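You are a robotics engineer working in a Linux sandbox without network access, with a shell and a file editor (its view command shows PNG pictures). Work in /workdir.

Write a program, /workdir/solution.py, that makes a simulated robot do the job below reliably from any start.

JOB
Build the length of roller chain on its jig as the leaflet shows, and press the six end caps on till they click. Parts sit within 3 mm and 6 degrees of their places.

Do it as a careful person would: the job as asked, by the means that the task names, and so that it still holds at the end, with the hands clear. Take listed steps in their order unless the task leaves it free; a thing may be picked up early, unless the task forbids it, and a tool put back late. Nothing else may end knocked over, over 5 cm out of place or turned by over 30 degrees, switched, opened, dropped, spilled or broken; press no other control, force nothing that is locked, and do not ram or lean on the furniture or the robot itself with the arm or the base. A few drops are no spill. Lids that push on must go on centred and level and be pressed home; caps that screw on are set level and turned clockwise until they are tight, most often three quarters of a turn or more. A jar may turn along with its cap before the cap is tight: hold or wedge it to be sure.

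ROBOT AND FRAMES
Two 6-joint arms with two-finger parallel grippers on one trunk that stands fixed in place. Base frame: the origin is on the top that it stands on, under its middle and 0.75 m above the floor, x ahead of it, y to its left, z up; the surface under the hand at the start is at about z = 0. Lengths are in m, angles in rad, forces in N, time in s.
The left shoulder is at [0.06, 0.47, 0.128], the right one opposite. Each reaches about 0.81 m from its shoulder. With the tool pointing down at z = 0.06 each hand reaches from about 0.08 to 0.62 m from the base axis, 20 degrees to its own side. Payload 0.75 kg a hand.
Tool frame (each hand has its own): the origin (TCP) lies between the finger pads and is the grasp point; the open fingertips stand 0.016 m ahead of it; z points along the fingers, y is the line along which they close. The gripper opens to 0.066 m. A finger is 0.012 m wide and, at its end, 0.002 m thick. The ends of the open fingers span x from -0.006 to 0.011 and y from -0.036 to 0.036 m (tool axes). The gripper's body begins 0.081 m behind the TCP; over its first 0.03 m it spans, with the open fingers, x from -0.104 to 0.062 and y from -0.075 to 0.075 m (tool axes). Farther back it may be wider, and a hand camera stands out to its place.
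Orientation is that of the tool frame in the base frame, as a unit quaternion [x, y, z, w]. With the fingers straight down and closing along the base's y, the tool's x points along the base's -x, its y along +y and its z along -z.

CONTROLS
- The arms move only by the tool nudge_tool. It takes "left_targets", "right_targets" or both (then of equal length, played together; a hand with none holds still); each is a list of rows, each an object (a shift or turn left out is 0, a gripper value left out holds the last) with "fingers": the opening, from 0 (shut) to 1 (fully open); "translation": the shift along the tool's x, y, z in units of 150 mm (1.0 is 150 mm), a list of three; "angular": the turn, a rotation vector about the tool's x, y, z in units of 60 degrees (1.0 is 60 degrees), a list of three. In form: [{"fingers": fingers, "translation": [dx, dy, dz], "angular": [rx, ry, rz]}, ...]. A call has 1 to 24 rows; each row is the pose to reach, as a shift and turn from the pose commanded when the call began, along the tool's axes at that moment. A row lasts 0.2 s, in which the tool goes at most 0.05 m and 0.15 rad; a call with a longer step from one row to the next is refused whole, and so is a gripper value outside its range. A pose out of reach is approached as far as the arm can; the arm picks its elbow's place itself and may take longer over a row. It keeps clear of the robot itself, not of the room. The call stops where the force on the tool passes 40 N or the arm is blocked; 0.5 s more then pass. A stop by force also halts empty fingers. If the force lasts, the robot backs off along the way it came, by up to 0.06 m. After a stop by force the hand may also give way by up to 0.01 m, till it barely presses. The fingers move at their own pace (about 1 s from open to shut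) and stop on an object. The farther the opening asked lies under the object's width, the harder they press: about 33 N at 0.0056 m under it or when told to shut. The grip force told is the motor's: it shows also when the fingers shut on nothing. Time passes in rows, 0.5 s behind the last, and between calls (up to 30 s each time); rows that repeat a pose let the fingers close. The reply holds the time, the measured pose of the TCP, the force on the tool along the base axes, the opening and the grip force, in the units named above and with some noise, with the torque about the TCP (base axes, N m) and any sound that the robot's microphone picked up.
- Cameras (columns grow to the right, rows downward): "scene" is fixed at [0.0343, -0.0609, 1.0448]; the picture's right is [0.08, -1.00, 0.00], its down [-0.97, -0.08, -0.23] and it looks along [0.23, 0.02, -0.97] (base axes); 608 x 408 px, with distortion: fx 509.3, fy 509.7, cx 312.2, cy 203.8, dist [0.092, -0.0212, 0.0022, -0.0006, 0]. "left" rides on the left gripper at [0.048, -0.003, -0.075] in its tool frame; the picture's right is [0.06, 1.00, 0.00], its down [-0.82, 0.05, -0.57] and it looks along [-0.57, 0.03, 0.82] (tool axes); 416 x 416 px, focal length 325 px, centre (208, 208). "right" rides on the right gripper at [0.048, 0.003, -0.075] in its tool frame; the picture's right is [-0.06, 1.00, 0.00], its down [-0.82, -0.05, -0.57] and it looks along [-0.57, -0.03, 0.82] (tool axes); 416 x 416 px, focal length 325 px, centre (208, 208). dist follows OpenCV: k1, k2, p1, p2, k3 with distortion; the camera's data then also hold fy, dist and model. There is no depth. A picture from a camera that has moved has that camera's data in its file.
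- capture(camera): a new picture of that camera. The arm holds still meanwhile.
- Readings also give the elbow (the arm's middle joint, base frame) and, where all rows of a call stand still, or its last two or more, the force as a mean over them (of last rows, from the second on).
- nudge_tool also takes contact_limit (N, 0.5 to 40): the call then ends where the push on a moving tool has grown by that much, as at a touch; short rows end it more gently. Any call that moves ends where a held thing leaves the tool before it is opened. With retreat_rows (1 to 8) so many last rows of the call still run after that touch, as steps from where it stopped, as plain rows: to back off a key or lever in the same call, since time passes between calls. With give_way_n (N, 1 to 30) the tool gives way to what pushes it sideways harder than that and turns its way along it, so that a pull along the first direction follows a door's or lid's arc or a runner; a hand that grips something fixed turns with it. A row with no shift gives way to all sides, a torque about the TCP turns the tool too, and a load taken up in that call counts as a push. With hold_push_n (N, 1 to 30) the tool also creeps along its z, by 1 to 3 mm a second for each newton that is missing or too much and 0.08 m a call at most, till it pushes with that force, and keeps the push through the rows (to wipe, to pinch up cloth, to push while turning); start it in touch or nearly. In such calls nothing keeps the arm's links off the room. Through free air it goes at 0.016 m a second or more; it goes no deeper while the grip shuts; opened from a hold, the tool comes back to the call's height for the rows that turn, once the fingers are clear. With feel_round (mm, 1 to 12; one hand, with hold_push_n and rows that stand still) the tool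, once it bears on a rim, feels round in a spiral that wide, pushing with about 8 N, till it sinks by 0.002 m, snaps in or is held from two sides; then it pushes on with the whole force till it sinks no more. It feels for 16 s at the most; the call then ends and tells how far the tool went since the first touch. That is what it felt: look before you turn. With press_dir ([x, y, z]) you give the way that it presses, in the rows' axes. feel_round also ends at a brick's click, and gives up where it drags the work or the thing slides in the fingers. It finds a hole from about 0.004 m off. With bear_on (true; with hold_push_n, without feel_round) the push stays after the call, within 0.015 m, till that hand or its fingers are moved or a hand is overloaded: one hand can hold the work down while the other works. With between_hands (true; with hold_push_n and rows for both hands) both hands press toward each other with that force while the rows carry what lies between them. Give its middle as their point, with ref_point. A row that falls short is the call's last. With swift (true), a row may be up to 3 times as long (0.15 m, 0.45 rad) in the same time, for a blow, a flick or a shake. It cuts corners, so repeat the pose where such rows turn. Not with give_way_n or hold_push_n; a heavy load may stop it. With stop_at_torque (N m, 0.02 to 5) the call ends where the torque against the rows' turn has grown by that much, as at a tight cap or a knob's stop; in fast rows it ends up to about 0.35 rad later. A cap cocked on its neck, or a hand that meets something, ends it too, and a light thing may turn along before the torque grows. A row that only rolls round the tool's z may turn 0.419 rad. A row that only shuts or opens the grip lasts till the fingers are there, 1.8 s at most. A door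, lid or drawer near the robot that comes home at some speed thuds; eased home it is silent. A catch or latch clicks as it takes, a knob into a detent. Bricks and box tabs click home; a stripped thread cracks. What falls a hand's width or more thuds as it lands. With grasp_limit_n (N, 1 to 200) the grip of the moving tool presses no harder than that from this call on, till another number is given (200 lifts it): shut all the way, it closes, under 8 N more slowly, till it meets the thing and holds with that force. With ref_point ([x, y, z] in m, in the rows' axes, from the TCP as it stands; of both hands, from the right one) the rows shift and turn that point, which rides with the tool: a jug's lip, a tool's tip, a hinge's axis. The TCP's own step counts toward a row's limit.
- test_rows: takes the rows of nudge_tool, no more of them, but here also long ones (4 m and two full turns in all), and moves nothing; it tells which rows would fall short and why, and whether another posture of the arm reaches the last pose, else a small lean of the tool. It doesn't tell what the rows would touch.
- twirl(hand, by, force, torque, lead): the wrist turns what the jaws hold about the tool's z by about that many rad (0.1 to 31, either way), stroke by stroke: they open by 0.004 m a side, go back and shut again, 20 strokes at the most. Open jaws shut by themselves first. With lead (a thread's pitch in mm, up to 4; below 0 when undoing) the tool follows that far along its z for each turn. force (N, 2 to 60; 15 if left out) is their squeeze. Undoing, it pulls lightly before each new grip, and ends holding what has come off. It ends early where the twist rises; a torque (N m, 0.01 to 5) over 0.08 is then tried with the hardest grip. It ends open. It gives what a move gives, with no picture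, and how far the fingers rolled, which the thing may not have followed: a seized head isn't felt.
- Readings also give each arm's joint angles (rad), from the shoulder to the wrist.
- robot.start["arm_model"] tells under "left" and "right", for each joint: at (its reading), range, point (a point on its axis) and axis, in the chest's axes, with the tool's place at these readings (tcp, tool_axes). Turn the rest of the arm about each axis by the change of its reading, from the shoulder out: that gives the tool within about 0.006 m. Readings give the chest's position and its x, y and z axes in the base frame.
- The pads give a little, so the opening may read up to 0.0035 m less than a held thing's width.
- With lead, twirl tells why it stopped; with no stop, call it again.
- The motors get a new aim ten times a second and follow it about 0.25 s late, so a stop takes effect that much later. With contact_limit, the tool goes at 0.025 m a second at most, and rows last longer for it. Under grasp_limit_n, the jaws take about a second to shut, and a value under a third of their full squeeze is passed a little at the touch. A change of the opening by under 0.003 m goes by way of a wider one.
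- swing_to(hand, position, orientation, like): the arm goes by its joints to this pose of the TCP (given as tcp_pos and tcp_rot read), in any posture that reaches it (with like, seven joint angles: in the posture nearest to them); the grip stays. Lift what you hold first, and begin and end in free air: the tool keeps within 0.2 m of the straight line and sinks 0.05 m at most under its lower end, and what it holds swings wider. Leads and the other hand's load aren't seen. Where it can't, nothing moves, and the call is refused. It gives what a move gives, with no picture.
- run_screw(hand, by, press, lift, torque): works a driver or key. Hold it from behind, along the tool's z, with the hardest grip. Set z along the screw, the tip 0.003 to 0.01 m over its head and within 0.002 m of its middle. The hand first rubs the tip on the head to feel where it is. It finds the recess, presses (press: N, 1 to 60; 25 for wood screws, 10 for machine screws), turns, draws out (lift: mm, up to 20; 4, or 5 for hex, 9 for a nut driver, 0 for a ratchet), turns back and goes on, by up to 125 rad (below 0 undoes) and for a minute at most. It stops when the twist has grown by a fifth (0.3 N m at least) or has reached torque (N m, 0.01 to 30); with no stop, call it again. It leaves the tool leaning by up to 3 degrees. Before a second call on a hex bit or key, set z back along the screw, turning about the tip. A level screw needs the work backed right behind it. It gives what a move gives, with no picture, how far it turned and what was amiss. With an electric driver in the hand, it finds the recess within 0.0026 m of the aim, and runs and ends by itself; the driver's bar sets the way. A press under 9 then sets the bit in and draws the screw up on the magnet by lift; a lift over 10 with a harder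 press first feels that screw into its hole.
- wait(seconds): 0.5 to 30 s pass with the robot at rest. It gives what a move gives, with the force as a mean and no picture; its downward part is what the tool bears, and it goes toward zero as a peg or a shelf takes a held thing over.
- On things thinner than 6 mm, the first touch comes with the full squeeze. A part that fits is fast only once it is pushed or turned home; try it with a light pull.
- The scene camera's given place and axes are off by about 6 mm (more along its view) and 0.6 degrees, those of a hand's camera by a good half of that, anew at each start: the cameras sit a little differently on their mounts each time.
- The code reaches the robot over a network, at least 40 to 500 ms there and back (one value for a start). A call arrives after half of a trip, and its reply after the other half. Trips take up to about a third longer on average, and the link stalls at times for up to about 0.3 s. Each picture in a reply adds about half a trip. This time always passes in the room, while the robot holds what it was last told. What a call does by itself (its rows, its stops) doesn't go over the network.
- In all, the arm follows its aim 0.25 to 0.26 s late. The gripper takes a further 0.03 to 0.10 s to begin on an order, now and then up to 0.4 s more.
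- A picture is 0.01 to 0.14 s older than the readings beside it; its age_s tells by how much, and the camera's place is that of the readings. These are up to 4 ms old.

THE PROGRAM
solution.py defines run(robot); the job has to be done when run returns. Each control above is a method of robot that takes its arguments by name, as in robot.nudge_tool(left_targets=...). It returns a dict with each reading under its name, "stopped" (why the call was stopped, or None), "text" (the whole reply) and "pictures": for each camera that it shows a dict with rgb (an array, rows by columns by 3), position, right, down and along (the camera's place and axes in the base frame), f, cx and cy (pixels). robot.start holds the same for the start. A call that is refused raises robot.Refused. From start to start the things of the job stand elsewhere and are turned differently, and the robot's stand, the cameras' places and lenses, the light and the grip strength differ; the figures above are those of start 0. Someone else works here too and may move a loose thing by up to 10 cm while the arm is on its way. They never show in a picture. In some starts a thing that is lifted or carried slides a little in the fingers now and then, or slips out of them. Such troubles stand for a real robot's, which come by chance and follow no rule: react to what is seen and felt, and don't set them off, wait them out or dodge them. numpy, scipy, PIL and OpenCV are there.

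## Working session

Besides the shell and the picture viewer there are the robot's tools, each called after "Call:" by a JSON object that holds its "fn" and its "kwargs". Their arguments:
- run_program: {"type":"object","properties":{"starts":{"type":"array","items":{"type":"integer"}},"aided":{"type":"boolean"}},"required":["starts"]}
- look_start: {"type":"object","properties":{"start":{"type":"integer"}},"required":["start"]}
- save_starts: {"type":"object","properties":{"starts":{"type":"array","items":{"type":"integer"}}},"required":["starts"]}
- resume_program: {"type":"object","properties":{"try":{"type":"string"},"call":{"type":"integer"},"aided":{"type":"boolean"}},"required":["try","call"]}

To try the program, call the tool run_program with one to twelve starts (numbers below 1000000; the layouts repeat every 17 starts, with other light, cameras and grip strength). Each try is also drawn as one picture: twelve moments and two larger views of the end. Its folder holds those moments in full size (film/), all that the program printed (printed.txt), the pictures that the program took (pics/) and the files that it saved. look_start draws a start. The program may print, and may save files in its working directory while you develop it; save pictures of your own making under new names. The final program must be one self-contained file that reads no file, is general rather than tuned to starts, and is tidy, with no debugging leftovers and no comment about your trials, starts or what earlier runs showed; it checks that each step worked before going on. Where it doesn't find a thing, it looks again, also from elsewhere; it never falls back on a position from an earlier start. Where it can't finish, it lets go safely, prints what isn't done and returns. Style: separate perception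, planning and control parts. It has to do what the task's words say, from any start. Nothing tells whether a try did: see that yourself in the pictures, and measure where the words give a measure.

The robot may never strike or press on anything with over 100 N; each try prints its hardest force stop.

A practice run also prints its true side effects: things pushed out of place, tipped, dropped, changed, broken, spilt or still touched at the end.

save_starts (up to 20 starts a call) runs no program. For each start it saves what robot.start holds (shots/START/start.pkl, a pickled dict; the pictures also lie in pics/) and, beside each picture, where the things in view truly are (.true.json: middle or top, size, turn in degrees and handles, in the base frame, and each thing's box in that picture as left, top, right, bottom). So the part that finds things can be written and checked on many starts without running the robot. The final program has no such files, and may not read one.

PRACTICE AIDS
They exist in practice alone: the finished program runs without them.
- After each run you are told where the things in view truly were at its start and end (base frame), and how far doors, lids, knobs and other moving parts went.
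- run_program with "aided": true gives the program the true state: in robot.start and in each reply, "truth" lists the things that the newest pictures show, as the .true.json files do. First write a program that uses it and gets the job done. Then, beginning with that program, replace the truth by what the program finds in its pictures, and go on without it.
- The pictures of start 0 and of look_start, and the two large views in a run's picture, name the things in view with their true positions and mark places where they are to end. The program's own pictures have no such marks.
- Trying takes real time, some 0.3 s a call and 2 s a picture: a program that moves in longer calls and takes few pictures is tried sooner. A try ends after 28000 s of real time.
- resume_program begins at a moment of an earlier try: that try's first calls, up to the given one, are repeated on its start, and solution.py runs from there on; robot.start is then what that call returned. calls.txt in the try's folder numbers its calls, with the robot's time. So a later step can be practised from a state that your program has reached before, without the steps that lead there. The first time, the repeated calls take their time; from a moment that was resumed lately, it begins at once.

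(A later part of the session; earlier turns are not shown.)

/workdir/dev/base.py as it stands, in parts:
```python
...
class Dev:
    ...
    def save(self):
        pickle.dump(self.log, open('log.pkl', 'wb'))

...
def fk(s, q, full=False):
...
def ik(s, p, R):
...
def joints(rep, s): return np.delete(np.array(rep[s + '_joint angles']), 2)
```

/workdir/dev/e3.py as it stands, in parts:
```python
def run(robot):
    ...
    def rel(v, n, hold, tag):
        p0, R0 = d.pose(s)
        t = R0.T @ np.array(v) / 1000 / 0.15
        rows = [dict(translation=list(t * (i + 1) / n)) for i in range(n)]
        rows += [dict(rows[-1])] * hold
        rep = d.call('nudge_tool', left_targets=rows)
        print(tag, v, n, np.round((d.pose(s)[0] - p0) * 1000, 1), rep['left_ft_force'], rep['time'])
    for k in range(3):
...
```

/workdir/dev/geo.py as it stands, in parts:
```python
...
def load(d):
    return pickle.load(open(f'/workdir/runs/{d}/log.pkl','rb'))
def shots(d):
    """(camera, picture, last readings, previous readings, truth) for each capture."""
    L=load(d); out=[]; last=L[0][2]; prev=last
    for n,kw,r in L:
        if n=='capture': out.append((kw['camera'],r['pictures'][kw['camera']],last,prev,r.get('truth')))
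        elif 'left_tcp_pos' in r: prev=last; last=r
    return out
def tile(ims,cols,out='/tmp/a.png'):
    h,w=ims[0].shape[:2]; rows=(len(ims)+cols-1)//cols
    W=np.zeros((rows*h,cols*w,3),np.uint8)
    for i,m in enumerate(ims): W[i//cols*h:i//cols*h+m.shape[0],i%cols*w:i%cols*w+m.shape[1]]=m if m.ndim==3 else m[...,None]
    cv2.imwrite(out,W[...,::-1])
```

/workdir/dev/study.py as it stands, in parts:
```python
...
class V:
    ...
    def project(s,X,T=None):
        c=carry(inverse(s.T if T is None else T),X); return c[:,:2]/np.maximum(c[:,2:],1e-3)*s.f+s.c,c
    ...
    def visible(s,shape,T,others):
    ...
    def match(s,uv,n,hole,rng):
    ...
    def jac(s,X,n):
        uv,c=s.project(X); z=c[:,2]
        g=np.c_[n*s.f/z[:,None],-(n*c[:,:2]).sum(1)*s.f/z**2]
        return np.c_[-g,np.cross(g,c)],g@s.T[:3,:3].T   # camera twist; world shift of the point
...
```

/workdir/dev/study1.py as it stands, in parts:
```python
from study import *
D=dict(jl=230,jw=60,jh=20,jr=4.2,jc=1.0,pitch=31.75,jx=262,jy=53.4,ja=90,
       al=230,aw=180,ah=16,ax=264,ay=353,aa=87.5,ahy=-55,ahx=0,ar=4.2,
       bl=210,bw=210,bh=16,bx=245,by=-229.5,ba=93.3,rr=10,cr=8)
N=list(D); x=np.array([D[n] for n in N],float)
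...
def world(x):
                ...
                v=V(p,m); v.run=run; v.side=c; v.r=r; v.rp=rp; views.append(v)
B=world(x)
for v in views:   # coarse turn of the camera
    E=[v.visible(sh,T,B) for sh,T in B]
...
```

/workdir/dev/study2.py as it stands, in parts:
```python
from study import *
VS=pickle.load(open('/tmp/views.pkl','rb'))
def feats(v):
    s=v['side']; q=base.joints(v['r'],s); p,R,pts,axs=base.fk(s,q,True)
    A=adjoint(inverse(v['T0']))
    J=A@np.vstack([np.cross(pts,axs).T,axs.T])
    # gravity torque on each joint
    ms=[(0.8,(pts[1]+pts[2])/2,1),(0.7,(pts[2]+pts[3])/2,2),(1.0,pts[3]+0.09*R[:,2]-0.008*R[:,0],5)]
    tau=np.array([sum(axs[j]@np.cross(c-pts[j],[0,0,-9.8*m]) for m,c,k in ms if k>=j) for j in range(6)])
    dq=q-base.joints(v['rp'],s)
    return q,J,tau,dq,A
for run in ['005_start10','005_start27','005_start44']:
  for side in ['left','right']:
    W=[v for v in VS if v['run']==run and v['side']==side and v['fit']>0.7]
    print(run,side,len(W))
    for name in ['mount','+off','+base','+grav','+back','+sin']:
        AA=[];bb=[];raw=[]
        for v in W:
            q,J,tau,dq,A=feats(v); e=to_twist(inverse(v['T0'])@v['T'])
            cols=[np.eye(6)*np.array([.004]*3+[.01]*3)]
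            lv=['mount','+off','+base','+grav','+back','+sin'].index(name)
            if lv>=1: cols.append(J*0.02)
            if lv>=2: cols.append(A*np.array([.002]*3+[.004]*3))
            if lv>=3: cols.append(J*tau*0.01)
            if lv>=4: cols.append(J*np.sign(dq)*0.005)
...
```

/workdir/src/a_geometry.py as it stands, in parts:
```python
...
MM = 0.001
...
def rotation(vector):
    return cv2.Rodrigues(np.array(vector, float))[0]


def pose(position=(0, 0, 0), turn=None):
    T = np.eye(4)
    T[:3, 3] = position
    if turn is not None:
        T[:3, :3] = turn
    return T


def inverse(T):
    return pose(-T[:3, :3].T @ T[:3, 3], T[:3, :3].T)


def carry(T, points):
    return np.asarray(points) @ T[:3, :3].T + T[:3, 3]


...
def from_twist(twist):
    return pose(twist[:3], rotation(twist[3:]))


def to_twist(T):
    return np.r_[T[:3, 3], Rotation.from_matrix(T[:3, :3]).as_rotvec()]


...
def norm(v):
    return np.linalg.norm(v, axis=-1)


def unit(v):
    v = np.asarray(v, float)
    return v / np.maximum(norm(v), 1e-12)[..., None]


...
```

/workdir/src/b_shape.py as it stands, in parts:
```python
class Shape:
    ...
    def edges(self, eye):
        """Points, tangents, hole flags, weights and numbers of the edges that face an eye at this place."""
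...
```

```bash
cd /workdir/dev; python3 - <<'E'
s=open('study1.py').read()
head=s[:s.index("B=world(x)\nfor v in views:   # coarse")]
head=head.replace("jh=20,jr=4.2,jc=1.0,pitch=31.75,jx=262,jy=53.4,ja=90","jh=21,jr=4.1,jc=1.0,pitch=31.7,jx=261.2,jy=49.4,ja=89.8").replace("ax=264,ay=353,aa=87.5,ahy=-55,ahx=0","ax=263.7,ay=349.6,aa=87.35,ahy=-55,ahx=1").replace("bx=245,by=-229.5,ba=93.3,","bx=243.6,by=-236,ba=93.2,").replace("bl=210","bl=211")
tail='''
VS=pickle.load(open('/tmp/views.pkl','rb'))
for v,w in zip(views,VS): v.T=w['T']; v.fit=w['fit']
views=[v for v in views if v.fit>0.74]
# keep the matches, then fit models on them
B=world(x); Bs=[world(x+0.05*np.eye(len(x))[k]) for k in range(len(x))]; out=[]
for v in views:
    Js=[];Ks=[];r=[];W=[];bb=[]
    for b,(sh,T) in enumerate(B):
        P,uv,n,hole,w,ids=v.visible(sh,T,B)
        if len(P)==0: continue
        d,q=v.match(uv,n,hole,2); X=carry(T,P); J,gw=v.jac(X,n)
        K=np.zeros((len(P),len(x)))
        for k in range(len(x)):
            s2,T2=Bs[k][b]
            if np.array_equal(s2.rims,sh.rims) and np.array_equal(T2,T) and np.array_equal(s2.rods,sh.rods): continue
            e=s2.edges(carry(inverse(T2),v.T[:3,3])); lut=np.full((2000,3),np.nan); lut[e[4]]=carry(T2,e[0])
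            K[:,k]=np.nan_to_num(((lut[ids]-X)*gw).sum(1)/0.05)
        Js.append(J);Ks.append(K);r.append(d);W.append(w*q);bb.append(np.full(len(d),b))
    J,K,r,W,bb=map(np.concatenate,(Js,Ks,r,W,bb))
    out.append(dict(run=v.run,side=v.side,T=v.T,T0=v.T0,J=J,K=K,res=r,W=W,b=bb,r={k:a for k,a in v.r.items() if k!='pictures'},rp={k:a for k,a in v.rp.items() if k!='pictures'}))
pickle.dump((N,x,out),open('/tmp/matches.pkl','wb'))
'''
open('study3.py','w').write(head+tail)
E
python3 study3.py
cat > study4.py <<'E'
from study import *
N,x0,VS=pickle.load(open('/tmp/matches.pkl','rb'))
def screw(pt,ax,a): R=rotation(ax*a); return pose(pt-R@pt,R)
def prep(v):
    s=v['side']; q=base.joints(v['r'],s); p,R,pts,axs=base.fk(s,q,True)
    ms=[(0.8,(pts[1]+pts[2])/2,1),(0.7,(pts[2]+pts[3])/2,2),(1.0,pts[3]+0.09*R[:,2]-0.008*R[:,0],5)]
    v['tau']=np.array([sum(axs[j]@np.cross(c-pts[j],[0,0,-9.8*m]) for m,c,k in ms if k>=j) for j in range(6)])
    v['q']=q; v['pts']=pts; v['axs']=axs; v['dq']=q-base.joints(v['rp'],s); v['R']=R
    J=np.vstack([np.cross(axs,p-pts).T,axs.T]); v['ft']=J.T@np.r_[v['r'][s+'_ft_force'],v['r'][s+'_wrist_torque']]
for v in VS: prep(v)
SIG=dict(mount=[.003]*3+[.006]*3,off=[.02]*6,base=[.003]*3+[.006]*3,grav=[.005]*6,gain=[.01]*6,sin=[.01]*12,back=[.003]*6,ft=[.003]*6,length=[.003]*4,skew=[.005]*5,sin2=[.005]*12)
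def model(v,th):
    g=lambda k,n: th.get(k,np.zeros(n))
    q=v['q']; d=g('off',6)+g('grav',6)*v['tau']+g('gain',6)*(q-[0,0,1.5,0,1.5,0])+g('sin',12)[:6]*np.sin(q)+g('sin',12)[6:]*np.cos(q)+g('back',6)*np.sign(v['dq'])+g('ft',6)*v['ft']+g('sin2',12)[:6]*np.sin(2*q)+g('sin2',12)[6:]*np.cos(2*q)
    S=pose(v['pts'][0]); T=S@from_twist(g('base',6))@inverse(S); P=v['pts']; A=v['axs']; L=g('length',4); K=g('skew',5)
    for j in range(6):
        T=T@screw(P[j],A[j],d[j])
        if j<5: T=T@screw(P[j+1],unit(np.cross(A[j],A[j+1])) if j!=1 else unit(P[2]-P[1]),K[j])
        if j==1: T=T@pose(unit(P[2]-P[1])*L[0]+A[1]*L[2])
        if j==2: T=T@pose(unit(P[3]-P[2])*L[1]+np.cross(A[2],unit(P[3]-P[2]))*L[3])
    return T@v['T0']@from_twist(g('mount',6))
def fit(keys,verbose=False):
    groups=sorted({(v['run'],v['side']) for v in VS}); sig=np.concatenate([SIG[k] for k in keys]); n=len(sig); nx=len(N)
    def unpack(t):
        o={};i=0
        for k in keys: o[k]=t[i:i+len(SIG[k])]*SIG[k]; i+=len(SIG[k])
        return o
    z=np.zeros(nx+n*len(groups)); Ms={}
    for it in range(8):
        H=np.diag([1e7 if k in('ah','bh','cr','jc') else 1/25 for k in N]+[1.]*(n*len(groups))); g=-H@z; rs=[]; noise=[]
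        for i,v in enumerate(VS):
            a=nx+n*groups.index((v['run'],v['side'])); t=z[a:a+n]; Ti=inverse(v['T']); e=to_twist(Ti@model(v,unpack(t)))
            if it in(0,3): Ms[i]=np.array([(to_twist(Ti@model(v,unpack(t+0.01*u)))-e)/0.01 for u in np.eye(n)]).T
            r=v['res']-v['J']@e-v['K']@z[:nx]; W=v['W']/(1+(v['res']/0.5)**2)**1.5/0.5**2
            A=np.c_[v['K'],v['J']@Ms[i]]; idx=np.r_[:nx,a:a+n]
            JW=v['J'].T*W; Ci=np.linalg.inv(JW@v['J']+np.diag(1/np.array([.0002]*3+[.0007]*3)**2)); C=JW@A
            H[np.ix_(idx,idx)]+=A.T@(A*W[:,None])-C.T@Ci@C; g[idx]+=A.T@(W*r)-C.T@Ci@JW@r
            rs.append(r[(W>1)]); noise.append(Ci@JW@r)
        z+=np.linalg.solve(H,g)
    rs=np.concatenate(rs); noise=np.array(noise)
    print(keys,'px med %.3f rms %.3f'%(np.median(abs(rs)),rs.std()),'noise',noise.std(0)*1000)
    if verbose:
        print({k:round(float(a),2) for k,a in zip(N,x0+z[:nx])})
        for i,gp in enumerate(groups): print(gp,{k:np.round(a*1000,1).tolist() for k,a in unpack(z[nx+n*i:nx+n*i+n]).items()})
b=['mount','off','base']
fit(b,True)
for k in ['grav','gain','sin','back','ft','length','skew']: fit(b+[k])
fit(b+['grav','sin','length','skew'],True)
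E
time python3 study4.py
```

```text
['mount', 'off', 'base'] px med 0.201 rms 0.373 noise [0.14 0.15 0.45 0.45 0.64 0.45]
{'jl': 229.94, 'jw': 60.36, 'jh': 21.01, 'jr': 4.11, 'jc': 1.0, 'pitch': 31.71, 'jx': 261.17, 'jy': 49.46, 'ja': 89.79, 'al': 229.83, 'aw': 180.46, 'ah': 16.0, 'ax': 263.65, 'ay': 349.46, 'aa': 87.36, 'ahy': -54.95, 'ahx': 1.19, 'ar': 4.14, 'bl': 210.91, 'bw': 210.1, 'bh': 16.0, 'bx': 243.6, 'by': -235.93, 'ba': 93.21, 'rr': 9.99, 'cr': 8.0}
('005_start10', 'left') {'mount': [2.9, -0.5, -1.3, 1.4, 0.5, 0.7], 'off': [-0.8, 1.4, 5.4, 10.7, 7.5, -9.0], 'base': [5.3, 1.3, 2.3, 2.5, -5.5, 0.1]}
('005_start10', 'right') {'mount': [-2.7, 1.3, 0.0, 0.5, -1.6, 0.5], 'off': [10.6, -12.5, -2.5, -49.7, 25.4, 8.3], 'base': [2.3, 1.9, 1.2, -4.4, 13.0, 0.9]}
('005_start27', 'left') {'mount': [1.1, -2.6, 1.9, 0.9, 2.0, 2.4], 'off': [0.3, -1.7, 9.1, 9.8, 7.0, -12.3], 'base': [5.2, -0.8, 1.4, -0.2, -2.3, -0.0]}
('005_start27', 'right') {'mount': [1.3, 0.2, 4.3, -2.9, -0.1, 0.5], 'off': [11.6, -12.3, -2.4, -49.7, 26.2, 7.6], 'base': [3.4, 2.8, 1.4, -5.7, 13.4, 1.0]}
('005_start44', 'left') {'mount': [2.8, 2.1, 4.8, 6.9, -0.8, -0.2], 'off': [0.7, -1.1, 9.5, 8.9, 7.4, -8.4], 'base': [5.8, -0.3, 1.1, 0.1, -3.2, -0.1]}
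('005_start44', 'right') {'mount': [-0.5, 4.6, 10.2, -0.8, -4.0, -0.8], 'off': [11.4, -14.5, -0.6, -48.9, 26.3, 9.5], 'base': [3.2, 2.6, 0.6, -3.9, 12.3, 1.0]}
['mount', 'off', 'base', 'grav'] px med 0.205 rms 0.376 noise [0.13 0.15 0.44 0.53 0.63 0.43]
['mount', 'off', 'base', 'gain'] px med 0.205 rms 0.368 noise [0.13 0.14 0.43 0.51 0.6  0.45]
['mount', 'off', 'base', 'sin'] px med 0.208 rms 0.367 noise [0.13 0.13 0.4  0.58 0.57 0.42]
['mount', 'off', 'base', 'back'] px med 0.203 rms 0.375 noise [0.13 0.16 0.44 0.5  0.61 0.44]
['mount', 'off', 'base', 'ft'] px med 0.212 rms 0.375 noise [0.13 0.15 0.44 0.48 0.62 0.42]
['mount', 'off', 'base', 'length'] px med 0.195 rms 0.354 noise [0.12 0.14 0.42 0.48 0.59 0.44]
['mount', 'off', 'base', 'skew'] px med 0.197 rms 0.364 noise [0.13 0.16 0.44 0.46 0.55 0.48]
['mount', 'off', 'base', 'grav', 'sin', 'length', 'skew'] px med 0.194 rms 0.342 noise [0.11 0.13 0.38 0.54 0.46 0.4 ]
{'jl': 229.9, 'jw': 60.34, 'jh': 20.99, 'jr': 4.11, 'jc': 1.0, 'pitch': 31.7, 'jx': 261.19, 'jy': 49.33, 'ja': 89.79, 'al': 229.97, 'aw': 180.41, 'ah': 16.0, 'ax': 263.66, 'ay': 349.36, 'aa': 87.36, 'ahy': -54.94, 'ahx': 1.17, 'ar': 4.14, 'bl': 210.78, 'bw': 209.97, 'bh': 16.0, 'bx': 243.61, 'by': -235.91, 'ba': 93.2, 'rr': 9.98, 'cr': 8.0}
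('005_start10', 'left') {'mount': [2.8, -0.2, -2.0, 1.4, 0.5, 0.8], 'off': [-4.8, -14.5, -4.7, 11.4, 7.8, -8.4], 'base': [5.0, 0.6, 0.5, 4.7, -4.9, 0.4], 'grav': [0.0, 2.0, 3.2, -0.9, -4.1, 0.2], 'sin': [3.6, -13.6, -5.9, -0.2, -0.7, 0.1, 3.9, 7.2, 0.9, -1.4, 0.2, 0.2], 'length': [1.0, -1.4, 0.8, -0.8], 'skew': [-0.6, -0.4, 0.5, 0.4, -0.5]}
('005_start10', 'right') {'mount': [-2.6, 1.8, -1.3, 0.9, -2.6, -0.0], 'off': [16.7, -9.5, -1.5, -46.2, 21.0, 9.3], 'base': [2.6, 4.3, 0.5, 1.3, 14.1, 1.5], 'grav': [0.0, -0.3, 0.3, -1.6, 2.5, 1.1], 'sin': [-4.5, 2.3, -2.4, -5.4, 3.7, -0.3, -1.6, 2.8, 0.4, -4.3, 2.3, -1.1], 'length': [-1.9, -1.4, -1.3, -1.1], 'skew': [3.4, -1.9, 4.6, 4.7, -2.5]}
('005_start27', 'left') {'mount': [1.2, -3.0, 2.6, 0.9, 2.0, 2.3], 'off': [3.0, -33.1, -1.3, 6.3, 18.3, -12.0], 'base': [4.1, -0.4, 1.4, 0.5, -2.5, -0.3], 'grav': [0.0, 0.6, 1.7, -0.7, -1.4, 0.1], 'sin': [0.7, -10.0, -0.1, -1.1, -11.6, 0.1, 1.2, 32.1, 4.8, 3.3, 1.7, -0.5], 'length': [1.5, -0.4, 1.4, 0.4], 'skew': [-0.3, 3.7, 1.8, 1.2, -1.4]}
('005_start27', 'right') {'mount': [1.2, 0.8, 3.1, -2.3, -1.2, 0.1], 'off': [17.6, -6.9, -3.5, -44.9, 21.4, 6.3], 'base': [3.5, 4.7, 0.7, 1.4, 15.0, 1.6], 'grav': [0.0, -0.6, 1.3, -0.6, 1.1, 0.5], 'sin': [-5.4, 2.9, -3.6, -4.1, 4.3, -0.1, -3.3, 2.3, 2.0, -5.0, 2.8, -0.7], 'length': [-1.7, -0.9, -0.6, -0.8], 'skew': [5.2, -1.9, 3.5, 3.3, -2.4]}
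('005_start44', 'left') {'mount': [3.0, 1.9, 4.5, 5.5, -1.3, -0.3], 'off': [6.4, -30.2, -1.3, 6.3, 20.9, -6.9], 'base': [5.3, -0.2, 2.2, 3.3, -2.5, -0.6], 'grav': [0.0, -0.1, 1.4, -0.1, -2.8, 0.9], 'sin': [-0.9, -7.1, 0.6, 2.9, -13.1, 0.5, -1.5, 32.5, 3.8, 3.3, 0.1, 0.4], 'length': [0.1, -0.6, 0.9, 1.2], 'skew': [-0.4, 3.4, 2.4, 2.1, 0.3]}
('005_start44', 'right') {'mount': [-0.6, 5.5, 8.6, 0.2, -4.5, -1.4], 'off': [12.2, -28.2, -3.4, -49.0, 28.4, 10.6], 'base': [4.2, 5.6, 0.8, 2.4, 12.3, 1.1], 'grav': [0.0, 1.3, 2.1, -1.7, -1.4, 1.1], 'sin': [1.0, -5.3, -5.0, -4.3, -0.5, 0.4, -1.9, 8.7, -0.6, -1.2, -1.4, -0.8], 'length': [-2.6, -1.2, -0.7, 0.6], 'skew': [4.1, -1.8, 1.8, 2.9, -3.9]}
real	0m54.824s
user	1m39.253s
sys	0m0.136s
```

```bash
cd /workdir/dev; python3 - <<'E'
s=open('study3.py').read()
s=s.replace("bb=[]","bb=[];I=[]").replace("        Js.append(J)","        u=uv-v.c; I.append(np.c_[(u*n).sum(1),n,(u*n).sum(1)*(u**2).sum(1)/v.f**2])\n        Js.append(J)").replace("out.append(dict(","out.append(dict(I=np.concatenate(I),")
open('study3.py','w').write(s)
s=open('study4.py').read()
s=s.replace("SIG=dict(","SIG=dict(f=[.02],cc=[3,3],k1=[.03],")
s=s.replace("r=v['res']-v['J']@e-v['K']@z[:nx];","ii=lambda t: (lambda u: np.r_[u.get('f',[0]),u.get('cc',[0,0]),u.get('k1',[0])])(unpack(t)); II=v['I']@np.array([ii(u) for u in np.eye(n)]).T\n            r=v['res']-v['J']@e-v['K']@z[:nx]-II@t;")
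s=s.replace("v['J']@Ms[i]]","v['J']@Ms[i]+II]")
s=s[:s.index("b=['mount'")]+'''
b=['mount','off','base','f']
fit(b,True)
for k in ['cc','k1','grav','length','skew','sin']: fit(b+[k],k in('k1',))
'''
open('study4.py','w').write(s)
E
python3 study3.py; python3 study4.py
```

```text
['mount', 'off', 'base', 'f'] px med 0.201 rms 0.373 noise [0.14 0.15 0.46 0.45 0.64 0.45]
{'jl': 230.05, 'jw': 60.38, 'jh': 21.01, 'jr': 4.11, 'jc': 1.0, 'pitch': 31.73, 'jx': 261.17, 'jy': 49.54, 'ja': 89.79, 'al': 229.96, 'aw': 180.52, 'ah': 16.0, 'ax': 263.64, 'ay': 349.68, 'aa': 87.36, 'ahy': -54.97, 'ahx': 1.17, 'ar': 4.14, 'bl': 210.73, 'bw': 210.02, 'bh': 16.0, 'bx': 243.61, 'by': -235.82, 'ba': 93.22, 'rr': 9.99, 'cr': 8.0}
('005_start10', 'left') {'mount': [2.8, -0.7, -2.6, 1.2, 0.7, 0.5], 'off': [-0.5, 1.7, 5.4, 10.6, 7.4, -9.0], 'base': [5.4, 1.5, 2.4, 1.6, -5.2, 0.0], 'f': [4.3]}
('005_start10', 'right') {'mount': [-2.7, 1.3, -0.3, 0.5, -1.6, 0.5], 'off': [10.6, -12.6, -2.3, -49.8, 25.3, 8.1], 'base': [2.3, 1.9, 1.1, -3.7, 13.1, 0.9], 'f': [1.3]}
('005_start27', 'left') {'mount': [1.1, -2.7, 0.9, 0.8, 2.0, 2.4], 'off': [0.4, -1.5, 9.0, 9.8, 6.9, -12.2], 'base': [5.3, -0.6, 1.4, -0.7, -2.2, -0.1], 'f': [3.1]}
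('005_start27', 'right') {'mount': [1.2, 0.3, 4.4, -2.6, -0.1, 0.5], 'off': [11.5, -12.5, -2.2, -49.6, 26.0, 7.5], 'base': [3.3, 2.8, 1.5, -5.7, 13.5, 1.0], 'f': [-0.7]}
('005_start44', 'left') {'mount': [2.8, 2.1, 4.1, 6.9, -0.8, -0.2], 'off': [0.8, -0.8, 9.5, 8.9, 7.3, -8.3], 'base': [5.8, -0.2, 1.1, -0.3, -3.2, -0.1], 'f': [2.2]}
('005_start44', 'right') {'mount': [-0.6, 4.7, 10.2, -0.6, -4.0, -0.8], 'off': [11.3, -14.6, -0.5, -48.9, 26.2, 9.4], 'base': [3.2, 2.7, 0.5, -3.7, 12.3, 1.0], 'f': [-0.0]}
['mount', 'off', 'base', 'f', 'cc'] px med 0.205 rms 0.375 noise [0.14 0.15 0.45 0.48 0.63 0.45]
['mount', 'off', 'base', 'f', 'k1'] px med 0.201 rms 0.372 noise [0.14 0.15 0.45 0.45 0.64 0.45]
{'jl': 229.95, 'jw': 60.35, 'jh': 21.06, 'jr': 4.11, 'jc': 1.0, 'pitch': 31.71, 'jx': 261.19, 'jy': 49.49, 'ja': 89.79, 'al': 229.93, 'aw': 180.5, 'ah': 16.0, 'ax': 263.7, 'ay': 349.66, 'aa': 87.35, 'ahy': -54.96, 'ahx': 1.17, 'ar': 4.14, 'bl': 210.88, 'bw': 210.01, 'bh': 16.0, 'bx': 243.61, 'by': -235.88, 'ba': 93.21, 'rr': 9.99, 'cr': 8.0}
('005_start10', 'left') {'mount': [2.8, -0.8, -2.2, 0.9, 0.8, 0.6], 'off': [-0.4, 2.0, 5.3, 10.6, 7.4, -8.9], 'base': [5.5, 1.5, 2.5, 1.8, -5.2, 0.0], 'f': [3.8], 'k1': [-2.9]}
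('005_start10', 'right') {'mount': [-2.6, 1.3, -0.2, 0.5, -1.6, 0.6], 'off': [10.5, -12.6, -2.3, -49.8, 25.3, 8.1], 'base': [2.3, 1.9, 1.1, -3.7, 13.2, 0.9], 'f': [1.4], 'k1': [0.1]}
('005_start27', 'left') {'mount': [1.0, -2.8, 1.4, 0.4, 2.0, 2.4], 'off': [0.6, -1.0, 9.0, 9.7, 6.9, -12.0], 'base': [5.3, -0.7, 1.6, -0.5, -2.3, -0.1], 'f': [2.7], 'k1': [-4.5]}
('005_start27', 'right') {'mount': [1.2, 0.3, 4.5, -2.6, -0.1, 0.5], 'off': [11.4, -12.5, -2.2, -49.6, 26.0, 7.5], 'base': [3.3, 2.8, 1.5, -5.7, 13.5, 1.0], 'f': [-0.6], 'k1': [-0.4]}
('005_start44', 'left') {'mount': [2.8, 2.0, 4.5, 6.7, -0.7, -0.1], 'off': [1.0, -0.6, 9.4, 8.9, 7.4, -8.2], 'base': [5.9, -0.2, 1.2, -0.1, -3.2, -0.1], 'f': [1.7], 'k1': [-2.6]}
('005_start44', 'right') {'mount': [-0.6, 4.7, 10.3, -0.7, -4.0, -0.8], 'off': [11.3, -14.7, -0.5, -48.9, 26.2, 9.4], 'base': [3.2, 2.6, 0.6, -3.7, 12.4, 1.0], 'f': [0.1], 'k1': [0.1]}
['mount', 'off', 'base', 'f', 'grav'] px med 0.205 rms 0.376 noise [0.13 0.15 0.44 0.53 0.63 0.43]
['mount', 'off', 'base', 'f', 'length'] px med 0.198 rms 0.356 noise [0.12 0.14 0.42 0.5  0.59 0.43]
['mount', 'off', 'base', 'f', 'skew'] px med 0.199 rms 0.363 noise [0.13 0.16 0.45 0.46 0.55 0.48]
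['mount', 'off', 'base', 'f', 'sin'] px med 0.208 rms 0.367 noise [0.13 0.13 0.4  0.59 0.56 0.43]
```

```bash
cd /workdir/dev; cat > /tmp/t.py <<'E'
import sys; sys.path.insert(0,'/workdir/dev')
from study import *
S=shots('006_start10')
print([ (c,r[c+'_opening']) for c,p,r,*_ in S[:10]])
ims=[]
for i in [1,3]:
    im=cv2.resize(S[i][1]['rgb'],None,fx=2,fy=2,interpolation=cv2.INTER_CUBIC)
    im=(255*(im/255.)**0.6).astype(np.uint8)
    for k in range(0,416,50): cv2.putText(im,str(k),(2*k,12),0,0.4,(255,0,0)); cv2.putText(im,str(k),(0,2*k),0,0.4,(255,0,0))
    ims.append(im)
tile(ims,2)
E
python3 /tmp/t.py; python3 - <<'E'
from PIL import Image
W=Image.new('RGB',(1500,750))
for i,f in enumerate(['049_right','054_right']):
    im=Image.open(f'/workdir/runs/006_start10/pics/{f}.png').rotate(180)
    W.paste(im.crop((50,10,350,310)).resize((750,750),Image.BICUBIC).point(lambda v:255*(v/255)**0.6),(750*i,0))
W.save('/tmp/b.png')
E
```

```text
[('left', 0.066), ('left', 0.05), ('left', 0.033), ('left', 0.016), ('left', 0.0), ('right', 0.066), ('right', 0.05), ('right', 0.033), ('right', 0.017), ('right', 0.0)]
```

View /tmp/a.png

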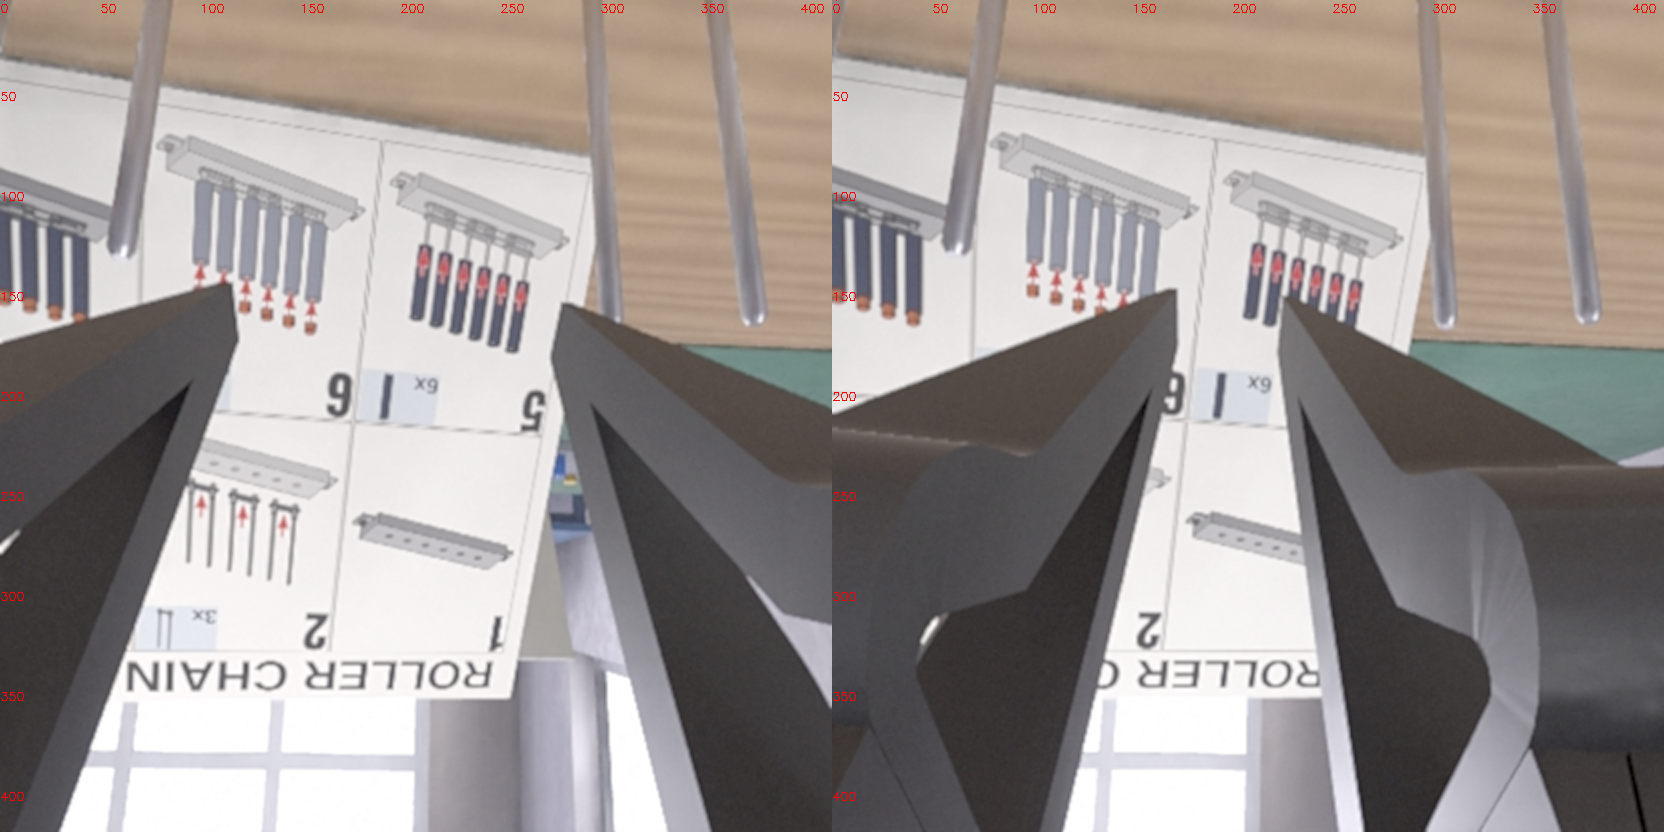

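View /tmp/b.png

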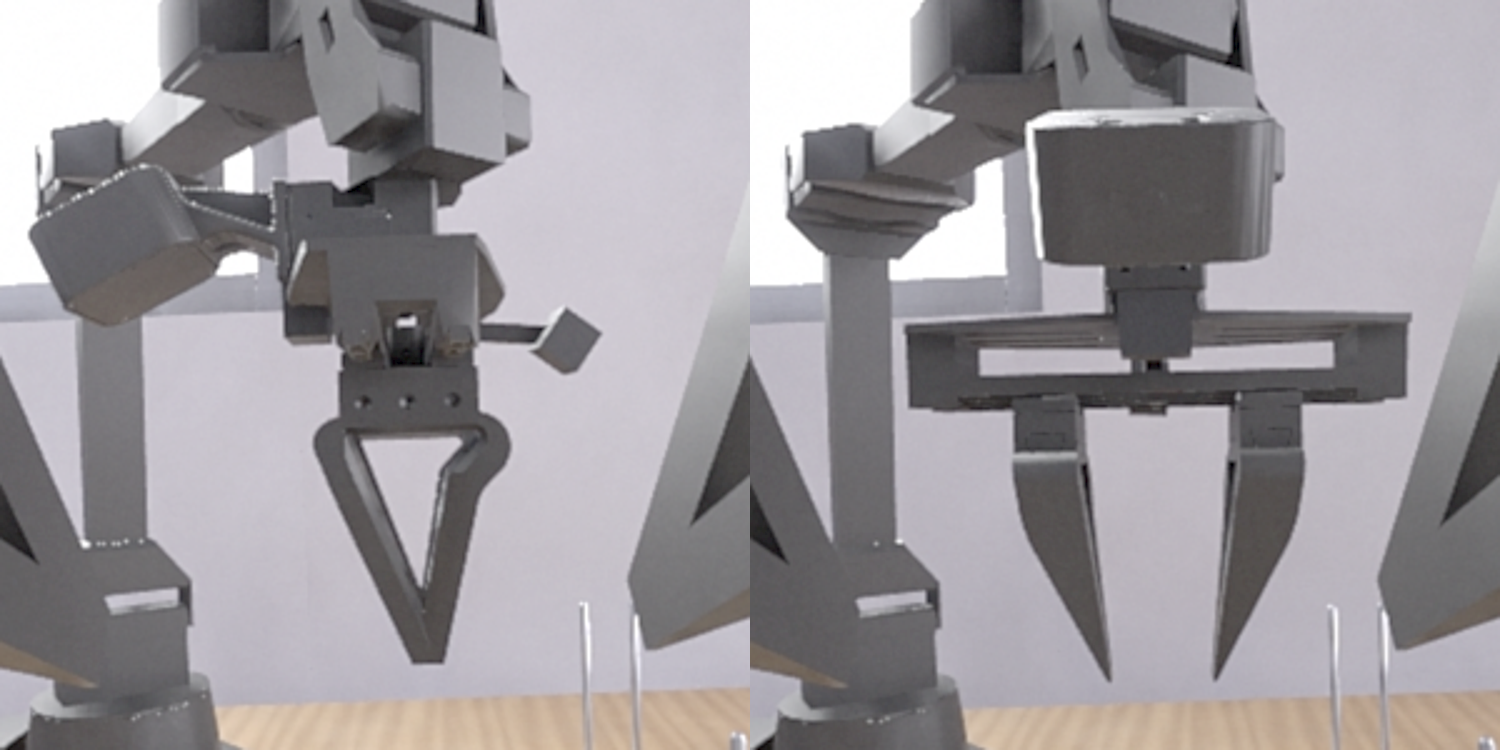

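```bash
cd /workdir/dev; cat > /tmp/t.py <<'E'
import sys; sys.path.insert(0,'/workdir/dev')
from study import *
from scipy.optimize import least_squares
S=shots('006_start10')[:10]
M=dict(left=[2.9,-.5,-1.3,1.4,.5,.7],right=[-2.7,1.3,0,.5,-1.6,.5])
vs=[]
for c,p,r,*_ in S:
    v=V(p); Tt=pose(r[c+'_tcp_pos'],Rotation.from_quat(r[c+'_tcp_rot']).as_matrix())
    v.T=inverse(Tt)@v.T0; v.o=r[c+'_opening']; v.side=c; vs.append(v)
for c in M:
    W=[v for v in vs if v.side==c]; T=W[0].T@from_twist(np.mean([to_twist(inverse(W[0].T)@v.T) for v in W],0))
    print(c,np.round(T,4).tolist())
    for v in W: v.T1=T@from_twist(np.array(M[c])*MM); v.T=v.T1
# y is measured outward from half the opening
P0=np.array([[9,0,16],[0,0,16],[-20,6,-30],[9.5,1,16],[18,18,-25]],float)
LINES=[(0,1,10),(1,2,30),(3,4,30)]
def pts(z,v):
    P=z[:15].reshape(5,3)*MM; out=[];tg=[]
    for sg in (1,-1):
        Q=(P+[0,v.o/2,0])*[1,sg,1]
        for a,b,n in LINES:
            t=(np.arange(n)[:,None]+1)/(n+1); out.append(Q[a]+t*(Q[b]-Q[a])); tg.append(np.tile(unit(Q[b]-Q[a]),(n,1)))
    return np.vstack(out),np.vstack(tg)
def cam(z,v): return v.T1@from_twist(z[15:21]*MM if v.side=='left' else z[21:27]*MM)
man={1:[(115.5,141.5),(118.5,169),(30,415),(0,171.5),(281.5,151.5),(275.5,179),(334,415),(415,204)],3:[(171.5,145),(172.5,172),(116,415),(0,206),(227,148),(223,175),(251,415),(393,231)]}
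z0=np.r_[P0.ravel(),np.zeros(12)]; sig=np.r_[np.array([[5,5,5],[5,5,5],[30,30,.01],[3,3,.5],[30,30,.01]]).ravel(),[.3,.3,.3,2,2,2]*2]
def f0(z):
    r=[]
    for i,m in man.items():
        v=vs[i]; m=np.array(m)-0.25
        for k,sg in enumerate((-1,1)):
            u=v.project((z[:15].reshape(5,3)*MM+[0,v.o/2,0])*[1,sg,1],cam(z,v))[0]; q=m[4*k:4*k+4]
            cr=lambda a,b,p:((b-a)[0]*(p-a)[1]-(b-a)[1]*(p-a)[0])/norm(b-a)
            r+=[*(u[0]-q[0]),*(u[1]-q[1]),cr(u[1],u[2],q[2]),cr(u[3],u[4],q[3]),cr(u[3],u[4],q[0])*.3]
    return np.r_[r,(z-z0)/sig]
z=least_squares(f0,z0).x; print(z[:15].reshape(5,3),z[15:])
for rng in [6,4,3,2,2]:
    obs=[]
    for v in vs:
        if v.o<0.005: continue
        X,Tg=pts(z,v); T=cam(z,v); uv=v.project(X,T)[0]; t=unit(v.project(X+Tg*1e-4,T)[0]-uv); n=np.c_[t[:,1],-t[:,0]]
        ok=(uv.min(1)>4)&(uv.max(1)<411); d,w=v.match(uv[ok],n[ok],np.zeros(ok.sum(),bool),rng)
        obs.append((v,ok,uv[ok]+n[ok]*d[:,None],n[ok],w))
    def f(z): return np.concatenate([((v.project(pts(z,v)[0][ok],cam(z,v))[0]-q)*n).sum(1)*w/0.5 for v,ok,q,n,w in obs]+[(z-z0)/sig,f0(z)[:28]*np.tile([1,1,1,1,0,0,0],4)])
    s=least_squares(f,z,loss='soft_l1'); z=s.x; print(np.median(abs(s.fun))*.5,np.std(s.fun)*.5)
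print(z[:15].reshape(5,3),z[15:])
for i,m in {3:[(102,228),(287,236)]}.items():
    v=vs[i]; print('kink',least_squares(lambda p:np.r_[[v.project(np.array([(p*MM+[0,v.o/2,0])*[1,sg,1]]),cam(z,v))[0][0]-q for sg,q in zip((-1,1),m)]].ravel(),[15,5,-30]).x)
print([ (v.o,np.round(np.median(abs(((v.project(pts(z,v)[0][ok],cam(z,v))[0]-q)*n).sum(1))),2)) for v,ok,q,n,w in obs])
E
python3 /tmp/t.py
```

```text
left [[0.0599, -0.8163, -0.5745, 0.0481], [0.9982, 0.0495, 0.0337, -0.0037], [0.0009, -0.5755, 0.8178, -0.0747], [0.0, 0.0, 0.0, 1.0]]
right [[-0.0602, -0.8167, -0.5739, 0.0479], [0.9982, -0.0493, -0.0344, 0.0035], [-0.0002, -0.5749, 0.8182, -0.0747], [0.0, 0.0, 0.0, 1.0]]
[[  7.4    0.5   17.  ]
 [ -1.36   0.05  15.62]
 [-17.23   4.18 -30.  ]
 [  7.91   0.45  15.98]
 [ 16.28  19.33 -25.  ]] [ 0.78  0.01  0.01  0.09  2.26 -2.51  0.    0.    0.    0.    0.    0.  ]
0.09877899905891693 0.4669805726382474
0.0974315692906855 0.38173455124974665
0.0990030066989013 0.35434977858237693
0.09358858540254048 0.23914960921660466
0.09056676932011075 0.2309183746800252
[[  7.58   0.09  16.7 ]
 [ -2.03  -0.04  16.55]
 [-19.02   4.68 -30.  ]
 [  7.91   1.78  16.  ]
 [ 16.16  19.74 -25.  ]] [ 0.57  0.01  0.26  0.76  4.56 -3.19  0.08 -0.02 -0.29 -0.69 -6.64  4.89]
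kink [ 21.85   4.24 -41.86]
[(0.066, np.float64(0.05)), (0.05, np.float64(0.07)), (0.033, np.float64(0.1)), (0.016, np.float64(0.11)), (0.066, np.float64(0.11)), (0.05, np.float64(0.08)), (0.033, np.float64(0.12)), (0.017, np.float64(0.19))]
```

```bash
cd /workdir; cat > /tmp/t.py <<'E'
import sys; sys.path.insert(0,'/workdir/dev')
from geo import *
from base import *
np.set_printoptions(suppress=True,linewidth=200,precision=2)
for d,s,a,b in [('006_start10','left',24,70),('005_start44','right',10,26)]:
    L=load(d)
    r=L[0][2]; p=np.array(r[s+'_tcp_pos']); R=Rot.from_quat(r[s+'_tcp_rot']).as_matrix(); qp=joints(r,s)
    k=0
    for n,kw,r in L[1:]:
        if n!='nudge_tool' or s+'_targets' not in kw: continue
        row=kw[s+'_targets'][-1]
        p=p+R@np.array(row.get('translation',[0,0,0]))*0.15; R=R@Rot.from_rotvec(np.array(row.get('angular',[0,0,0]))*np.pi/3).as_matrix()
        q=joints(r,s); qc=ik(s,p,R); pp,RR,pts,axs=fk(s,q,True)
        tau=np.hstack([np.cross(axs,pp-pts),axs])@np.r_[r[s+'_ft_force'],r[s+'_wrist_torque']]
        k+=1
        if a<k<b and (k%2 or k>56 or s=='right'): print(np.round((q-qp)*1000).astype(int), None if qc is None else np.round((qc-q)*1000).astype(int), tau)
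        qp=q
E
python3 /tmp/t.py
```

```text
[-2  0 -1  0  0  0] [ -5   1   0   3 -10  -3] [-1.02  0.56  2.44  0.5   1.76  0.03]
[ 0  2  0  0 -1  0] [-1 -3  1  3 -6  1] [-0.71  0.72  2.25  0.52  1.25 -0.02]
[0 0 0 0 0 0] [ 4 -4  5  3 -4  5] [-1.15 -0.16  1.04 -0.03  0.78 -0.02]
[1 0 0 0 0 5] [ 3 -5  7  2 -2  1] [ 0.51 -0.77 -1.55 -0.36 -0.81 -0.  ]
[2 0 1 0 0 0] [  1 -12  13   2  -5   3] [ 0.6  -0.28 -1.81 -0.36 -1.3   0.  ]
[ 0 -2  5  0  0  2] [  0 -16  10   2  -7   2] [ 1.13 -0.34 -3.02 -0.61 -2.01  0.01]
[ 0 -1  5  0 -1  0] [ -1 -22  13   2  -9   2] [ 1.65  0.28 -2.98 -0.41 -2.26  0.04]
[0 0 0 0 0 0] [  0 -15   3   2  -6  -1] [ 0.39  0.64 -0.54  0.01 -0.67 -0.02]
[0 0 0 0 0 0] [ 1 -9 -6  2 -4 -2] [-0.38  0.99  1.11  0.35  0.29 -0.01]
[ 0  0 -2  0  0  0] [  1  -2 -13   3  -1  -4] [-0.72  1.28  2.71  0.77  1.22  0.01]
[ 0  0 -5  0  4 -4] [ 1 -3 -6  4 -3 -3] [-0.88  0.85  2.79  0.64  1.49  0.02]
[ 0  0 -2  0  0  0] [ 1 -4 -9  5  2 -7] [-0.94  0.64  1.93  0.36  1.03  0.01]
[ 2  0 -6  0  5 -2] [-1 -5 -5  6 -4 -6] [-1.05  1.72  3.27  0.75  1.45 -0.  ]
[0 0 0 0 0 0] [-1 -4  1  5 -8 -2] [-0.7   0.34  0.89  0.02  0.59  0.01]
[ 0  0  0  1 -1  0] [ -1  -3   6   3 -10   2] [-0.22 -0.59  0.06 -0.14  0.55  0.  ]
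[ 0  0  0  0 -2  1] [-1 -2 12  2 -9  3] [ 0.22 -0.81 -1.03 -0.33 -0.16  0.03]
[-19   5   0   0  -9 -17] [ -6   3  -4   4 -10  -4] [-0.75  0.2   2.76  0.55  2.2  -0.04]
[10  0 -1  1  0 10] [ 2 -2  5  3  0  2] [ 0.05 -0.34 -1.   -0.33 -0.73 -0.02]
[17  0  1  0 11 14] [ 3 -7 10  2 -1  3] [ 0.72 -0.91 -2.12 -0.47 -1.36  0.  ]
[  2 -12  39   0  -4   7] [ -2 -21   9   0  -7   2] [ 2.05  0.61 -3.07 -0.23 -2.52  0.01]
[  0 -27  38  -1 -10   6] [ -5 -20   8  -1  -8   1] [ 1.49  0.2  -3.07 -0.4  -2.26  0.  ]
[  0   0 -19   0   5   0] [ -2   6 -10   1  -2  -4] [-1.85  0.66  3.28  0.58  2.   -0.  ]
[  0  30 -44   0  10  -6] [ 1  2 -4  3 -2 -4] [-1.63  0.86  3.22  0.58  1.9  -0.  ]
[  0   2 -19   1  21 -15] [ 1 -4 -5  6 -4 -6] [-0.92  1.56  2.7   0.61  1.1  -0.  ]
[  0   0 -17   4  18 -18] [  1  -8 -10   5  -3  -4] [-0.5   1.78  2.46  0.63  0.8   0.02]
[  0   0   3   0 -14  11] [ 1 -4  8  2 -8  1] [ 0.8  -1.18 -2.17 -0.53 -0.9  -0.  ]
[  2   0  19   0 -19  14] [-1  0 10 -2 -8  4] [ 0.5  -1.17 -1.73 -0.39 -0.54 -0.02]
[ 341 -841 1152 -449 -651  455] [ -4 -14  19   7 -14  -1] [-0.03 -0.28 -3.07 -0.27 -1.69  0.  ]
[-575  424 -533  521  328 -766] [ 2  3  1  4 -6 -3] [ 0.66  0.6   3.25 -0.42  1.98  0.  ]
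[ 533   61  -31 -327  -35  951] [-8  5 -3  9 -7  0] [ 0.1   0.94  3.12  0.07  1.75 -0.05]
[  78 -240  117 -134  -78 -209] [ -2 -10   7   3 -11  -5] [ 0.31 -0.39 -3.52  0.04 -2.22  0.03]
[-244 -215  461  241 -440 -332] [ -9  -8  11  14  -9 -17] [-0.06 -0.28 -3.16  0.12 -1.71 -0.02]
[ 122  462 -639  -82  516  611] [ -2   3 -10   7   5   0] [ 0.36  1.1   3.67  0.    2.19 -0.04]
[ -38 -436  487  118 -356  -15] [-13 -11   7  17   2 -17] [-0.05 -0.09 -2.86  0.17 -1.69 -0.01]
[ -67  560 -859  -87  690 -788] [-2  4 -8  9  1 -7] [ 0.14  1.4   3.79 -0.01  2.59 -0.  ]
[ 212 -658  852 -234 -616  294] [-10 -11   6   7  -3  -3] [-0.22 -0.46 -3.05 -0.34 -1.63 -0.03]
[ -44  438 -344 -117  179 -374] [-7  5 -6  8 -3 -6] [-0.61  1.52  3.74  0.31  1.88 -0.04]
[-211  -94  202  503  -82  758] [ -7 -15   6  11  -2  -7] [-0.11 -0.18 -2.99  0.17 -1.82 -0.05]
[ 150  133 -445 -365  444 -377] [ -5   0  -5   4  -1 -10] [-0.01  1.07  3.59  0.34  2.13  0.  ]
[  65  164    0  -30 -205   71] [ -3  -1   0   4 -10   0] [-0.52  1.25  3.87  0.15  2.78 -0.03]
[ 179 -487  604 -103 -396  313] [ -5 -18   9  12  -6  -8] [ 0.63 -0.01 -2.84  0.02 -1.74  0.02]
[-565  178 -495  617  555  -63] [ 1  5 -8  5  1  4] [ 0.41  1.21  3.27 -0.52  1.61 -0.01]
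```

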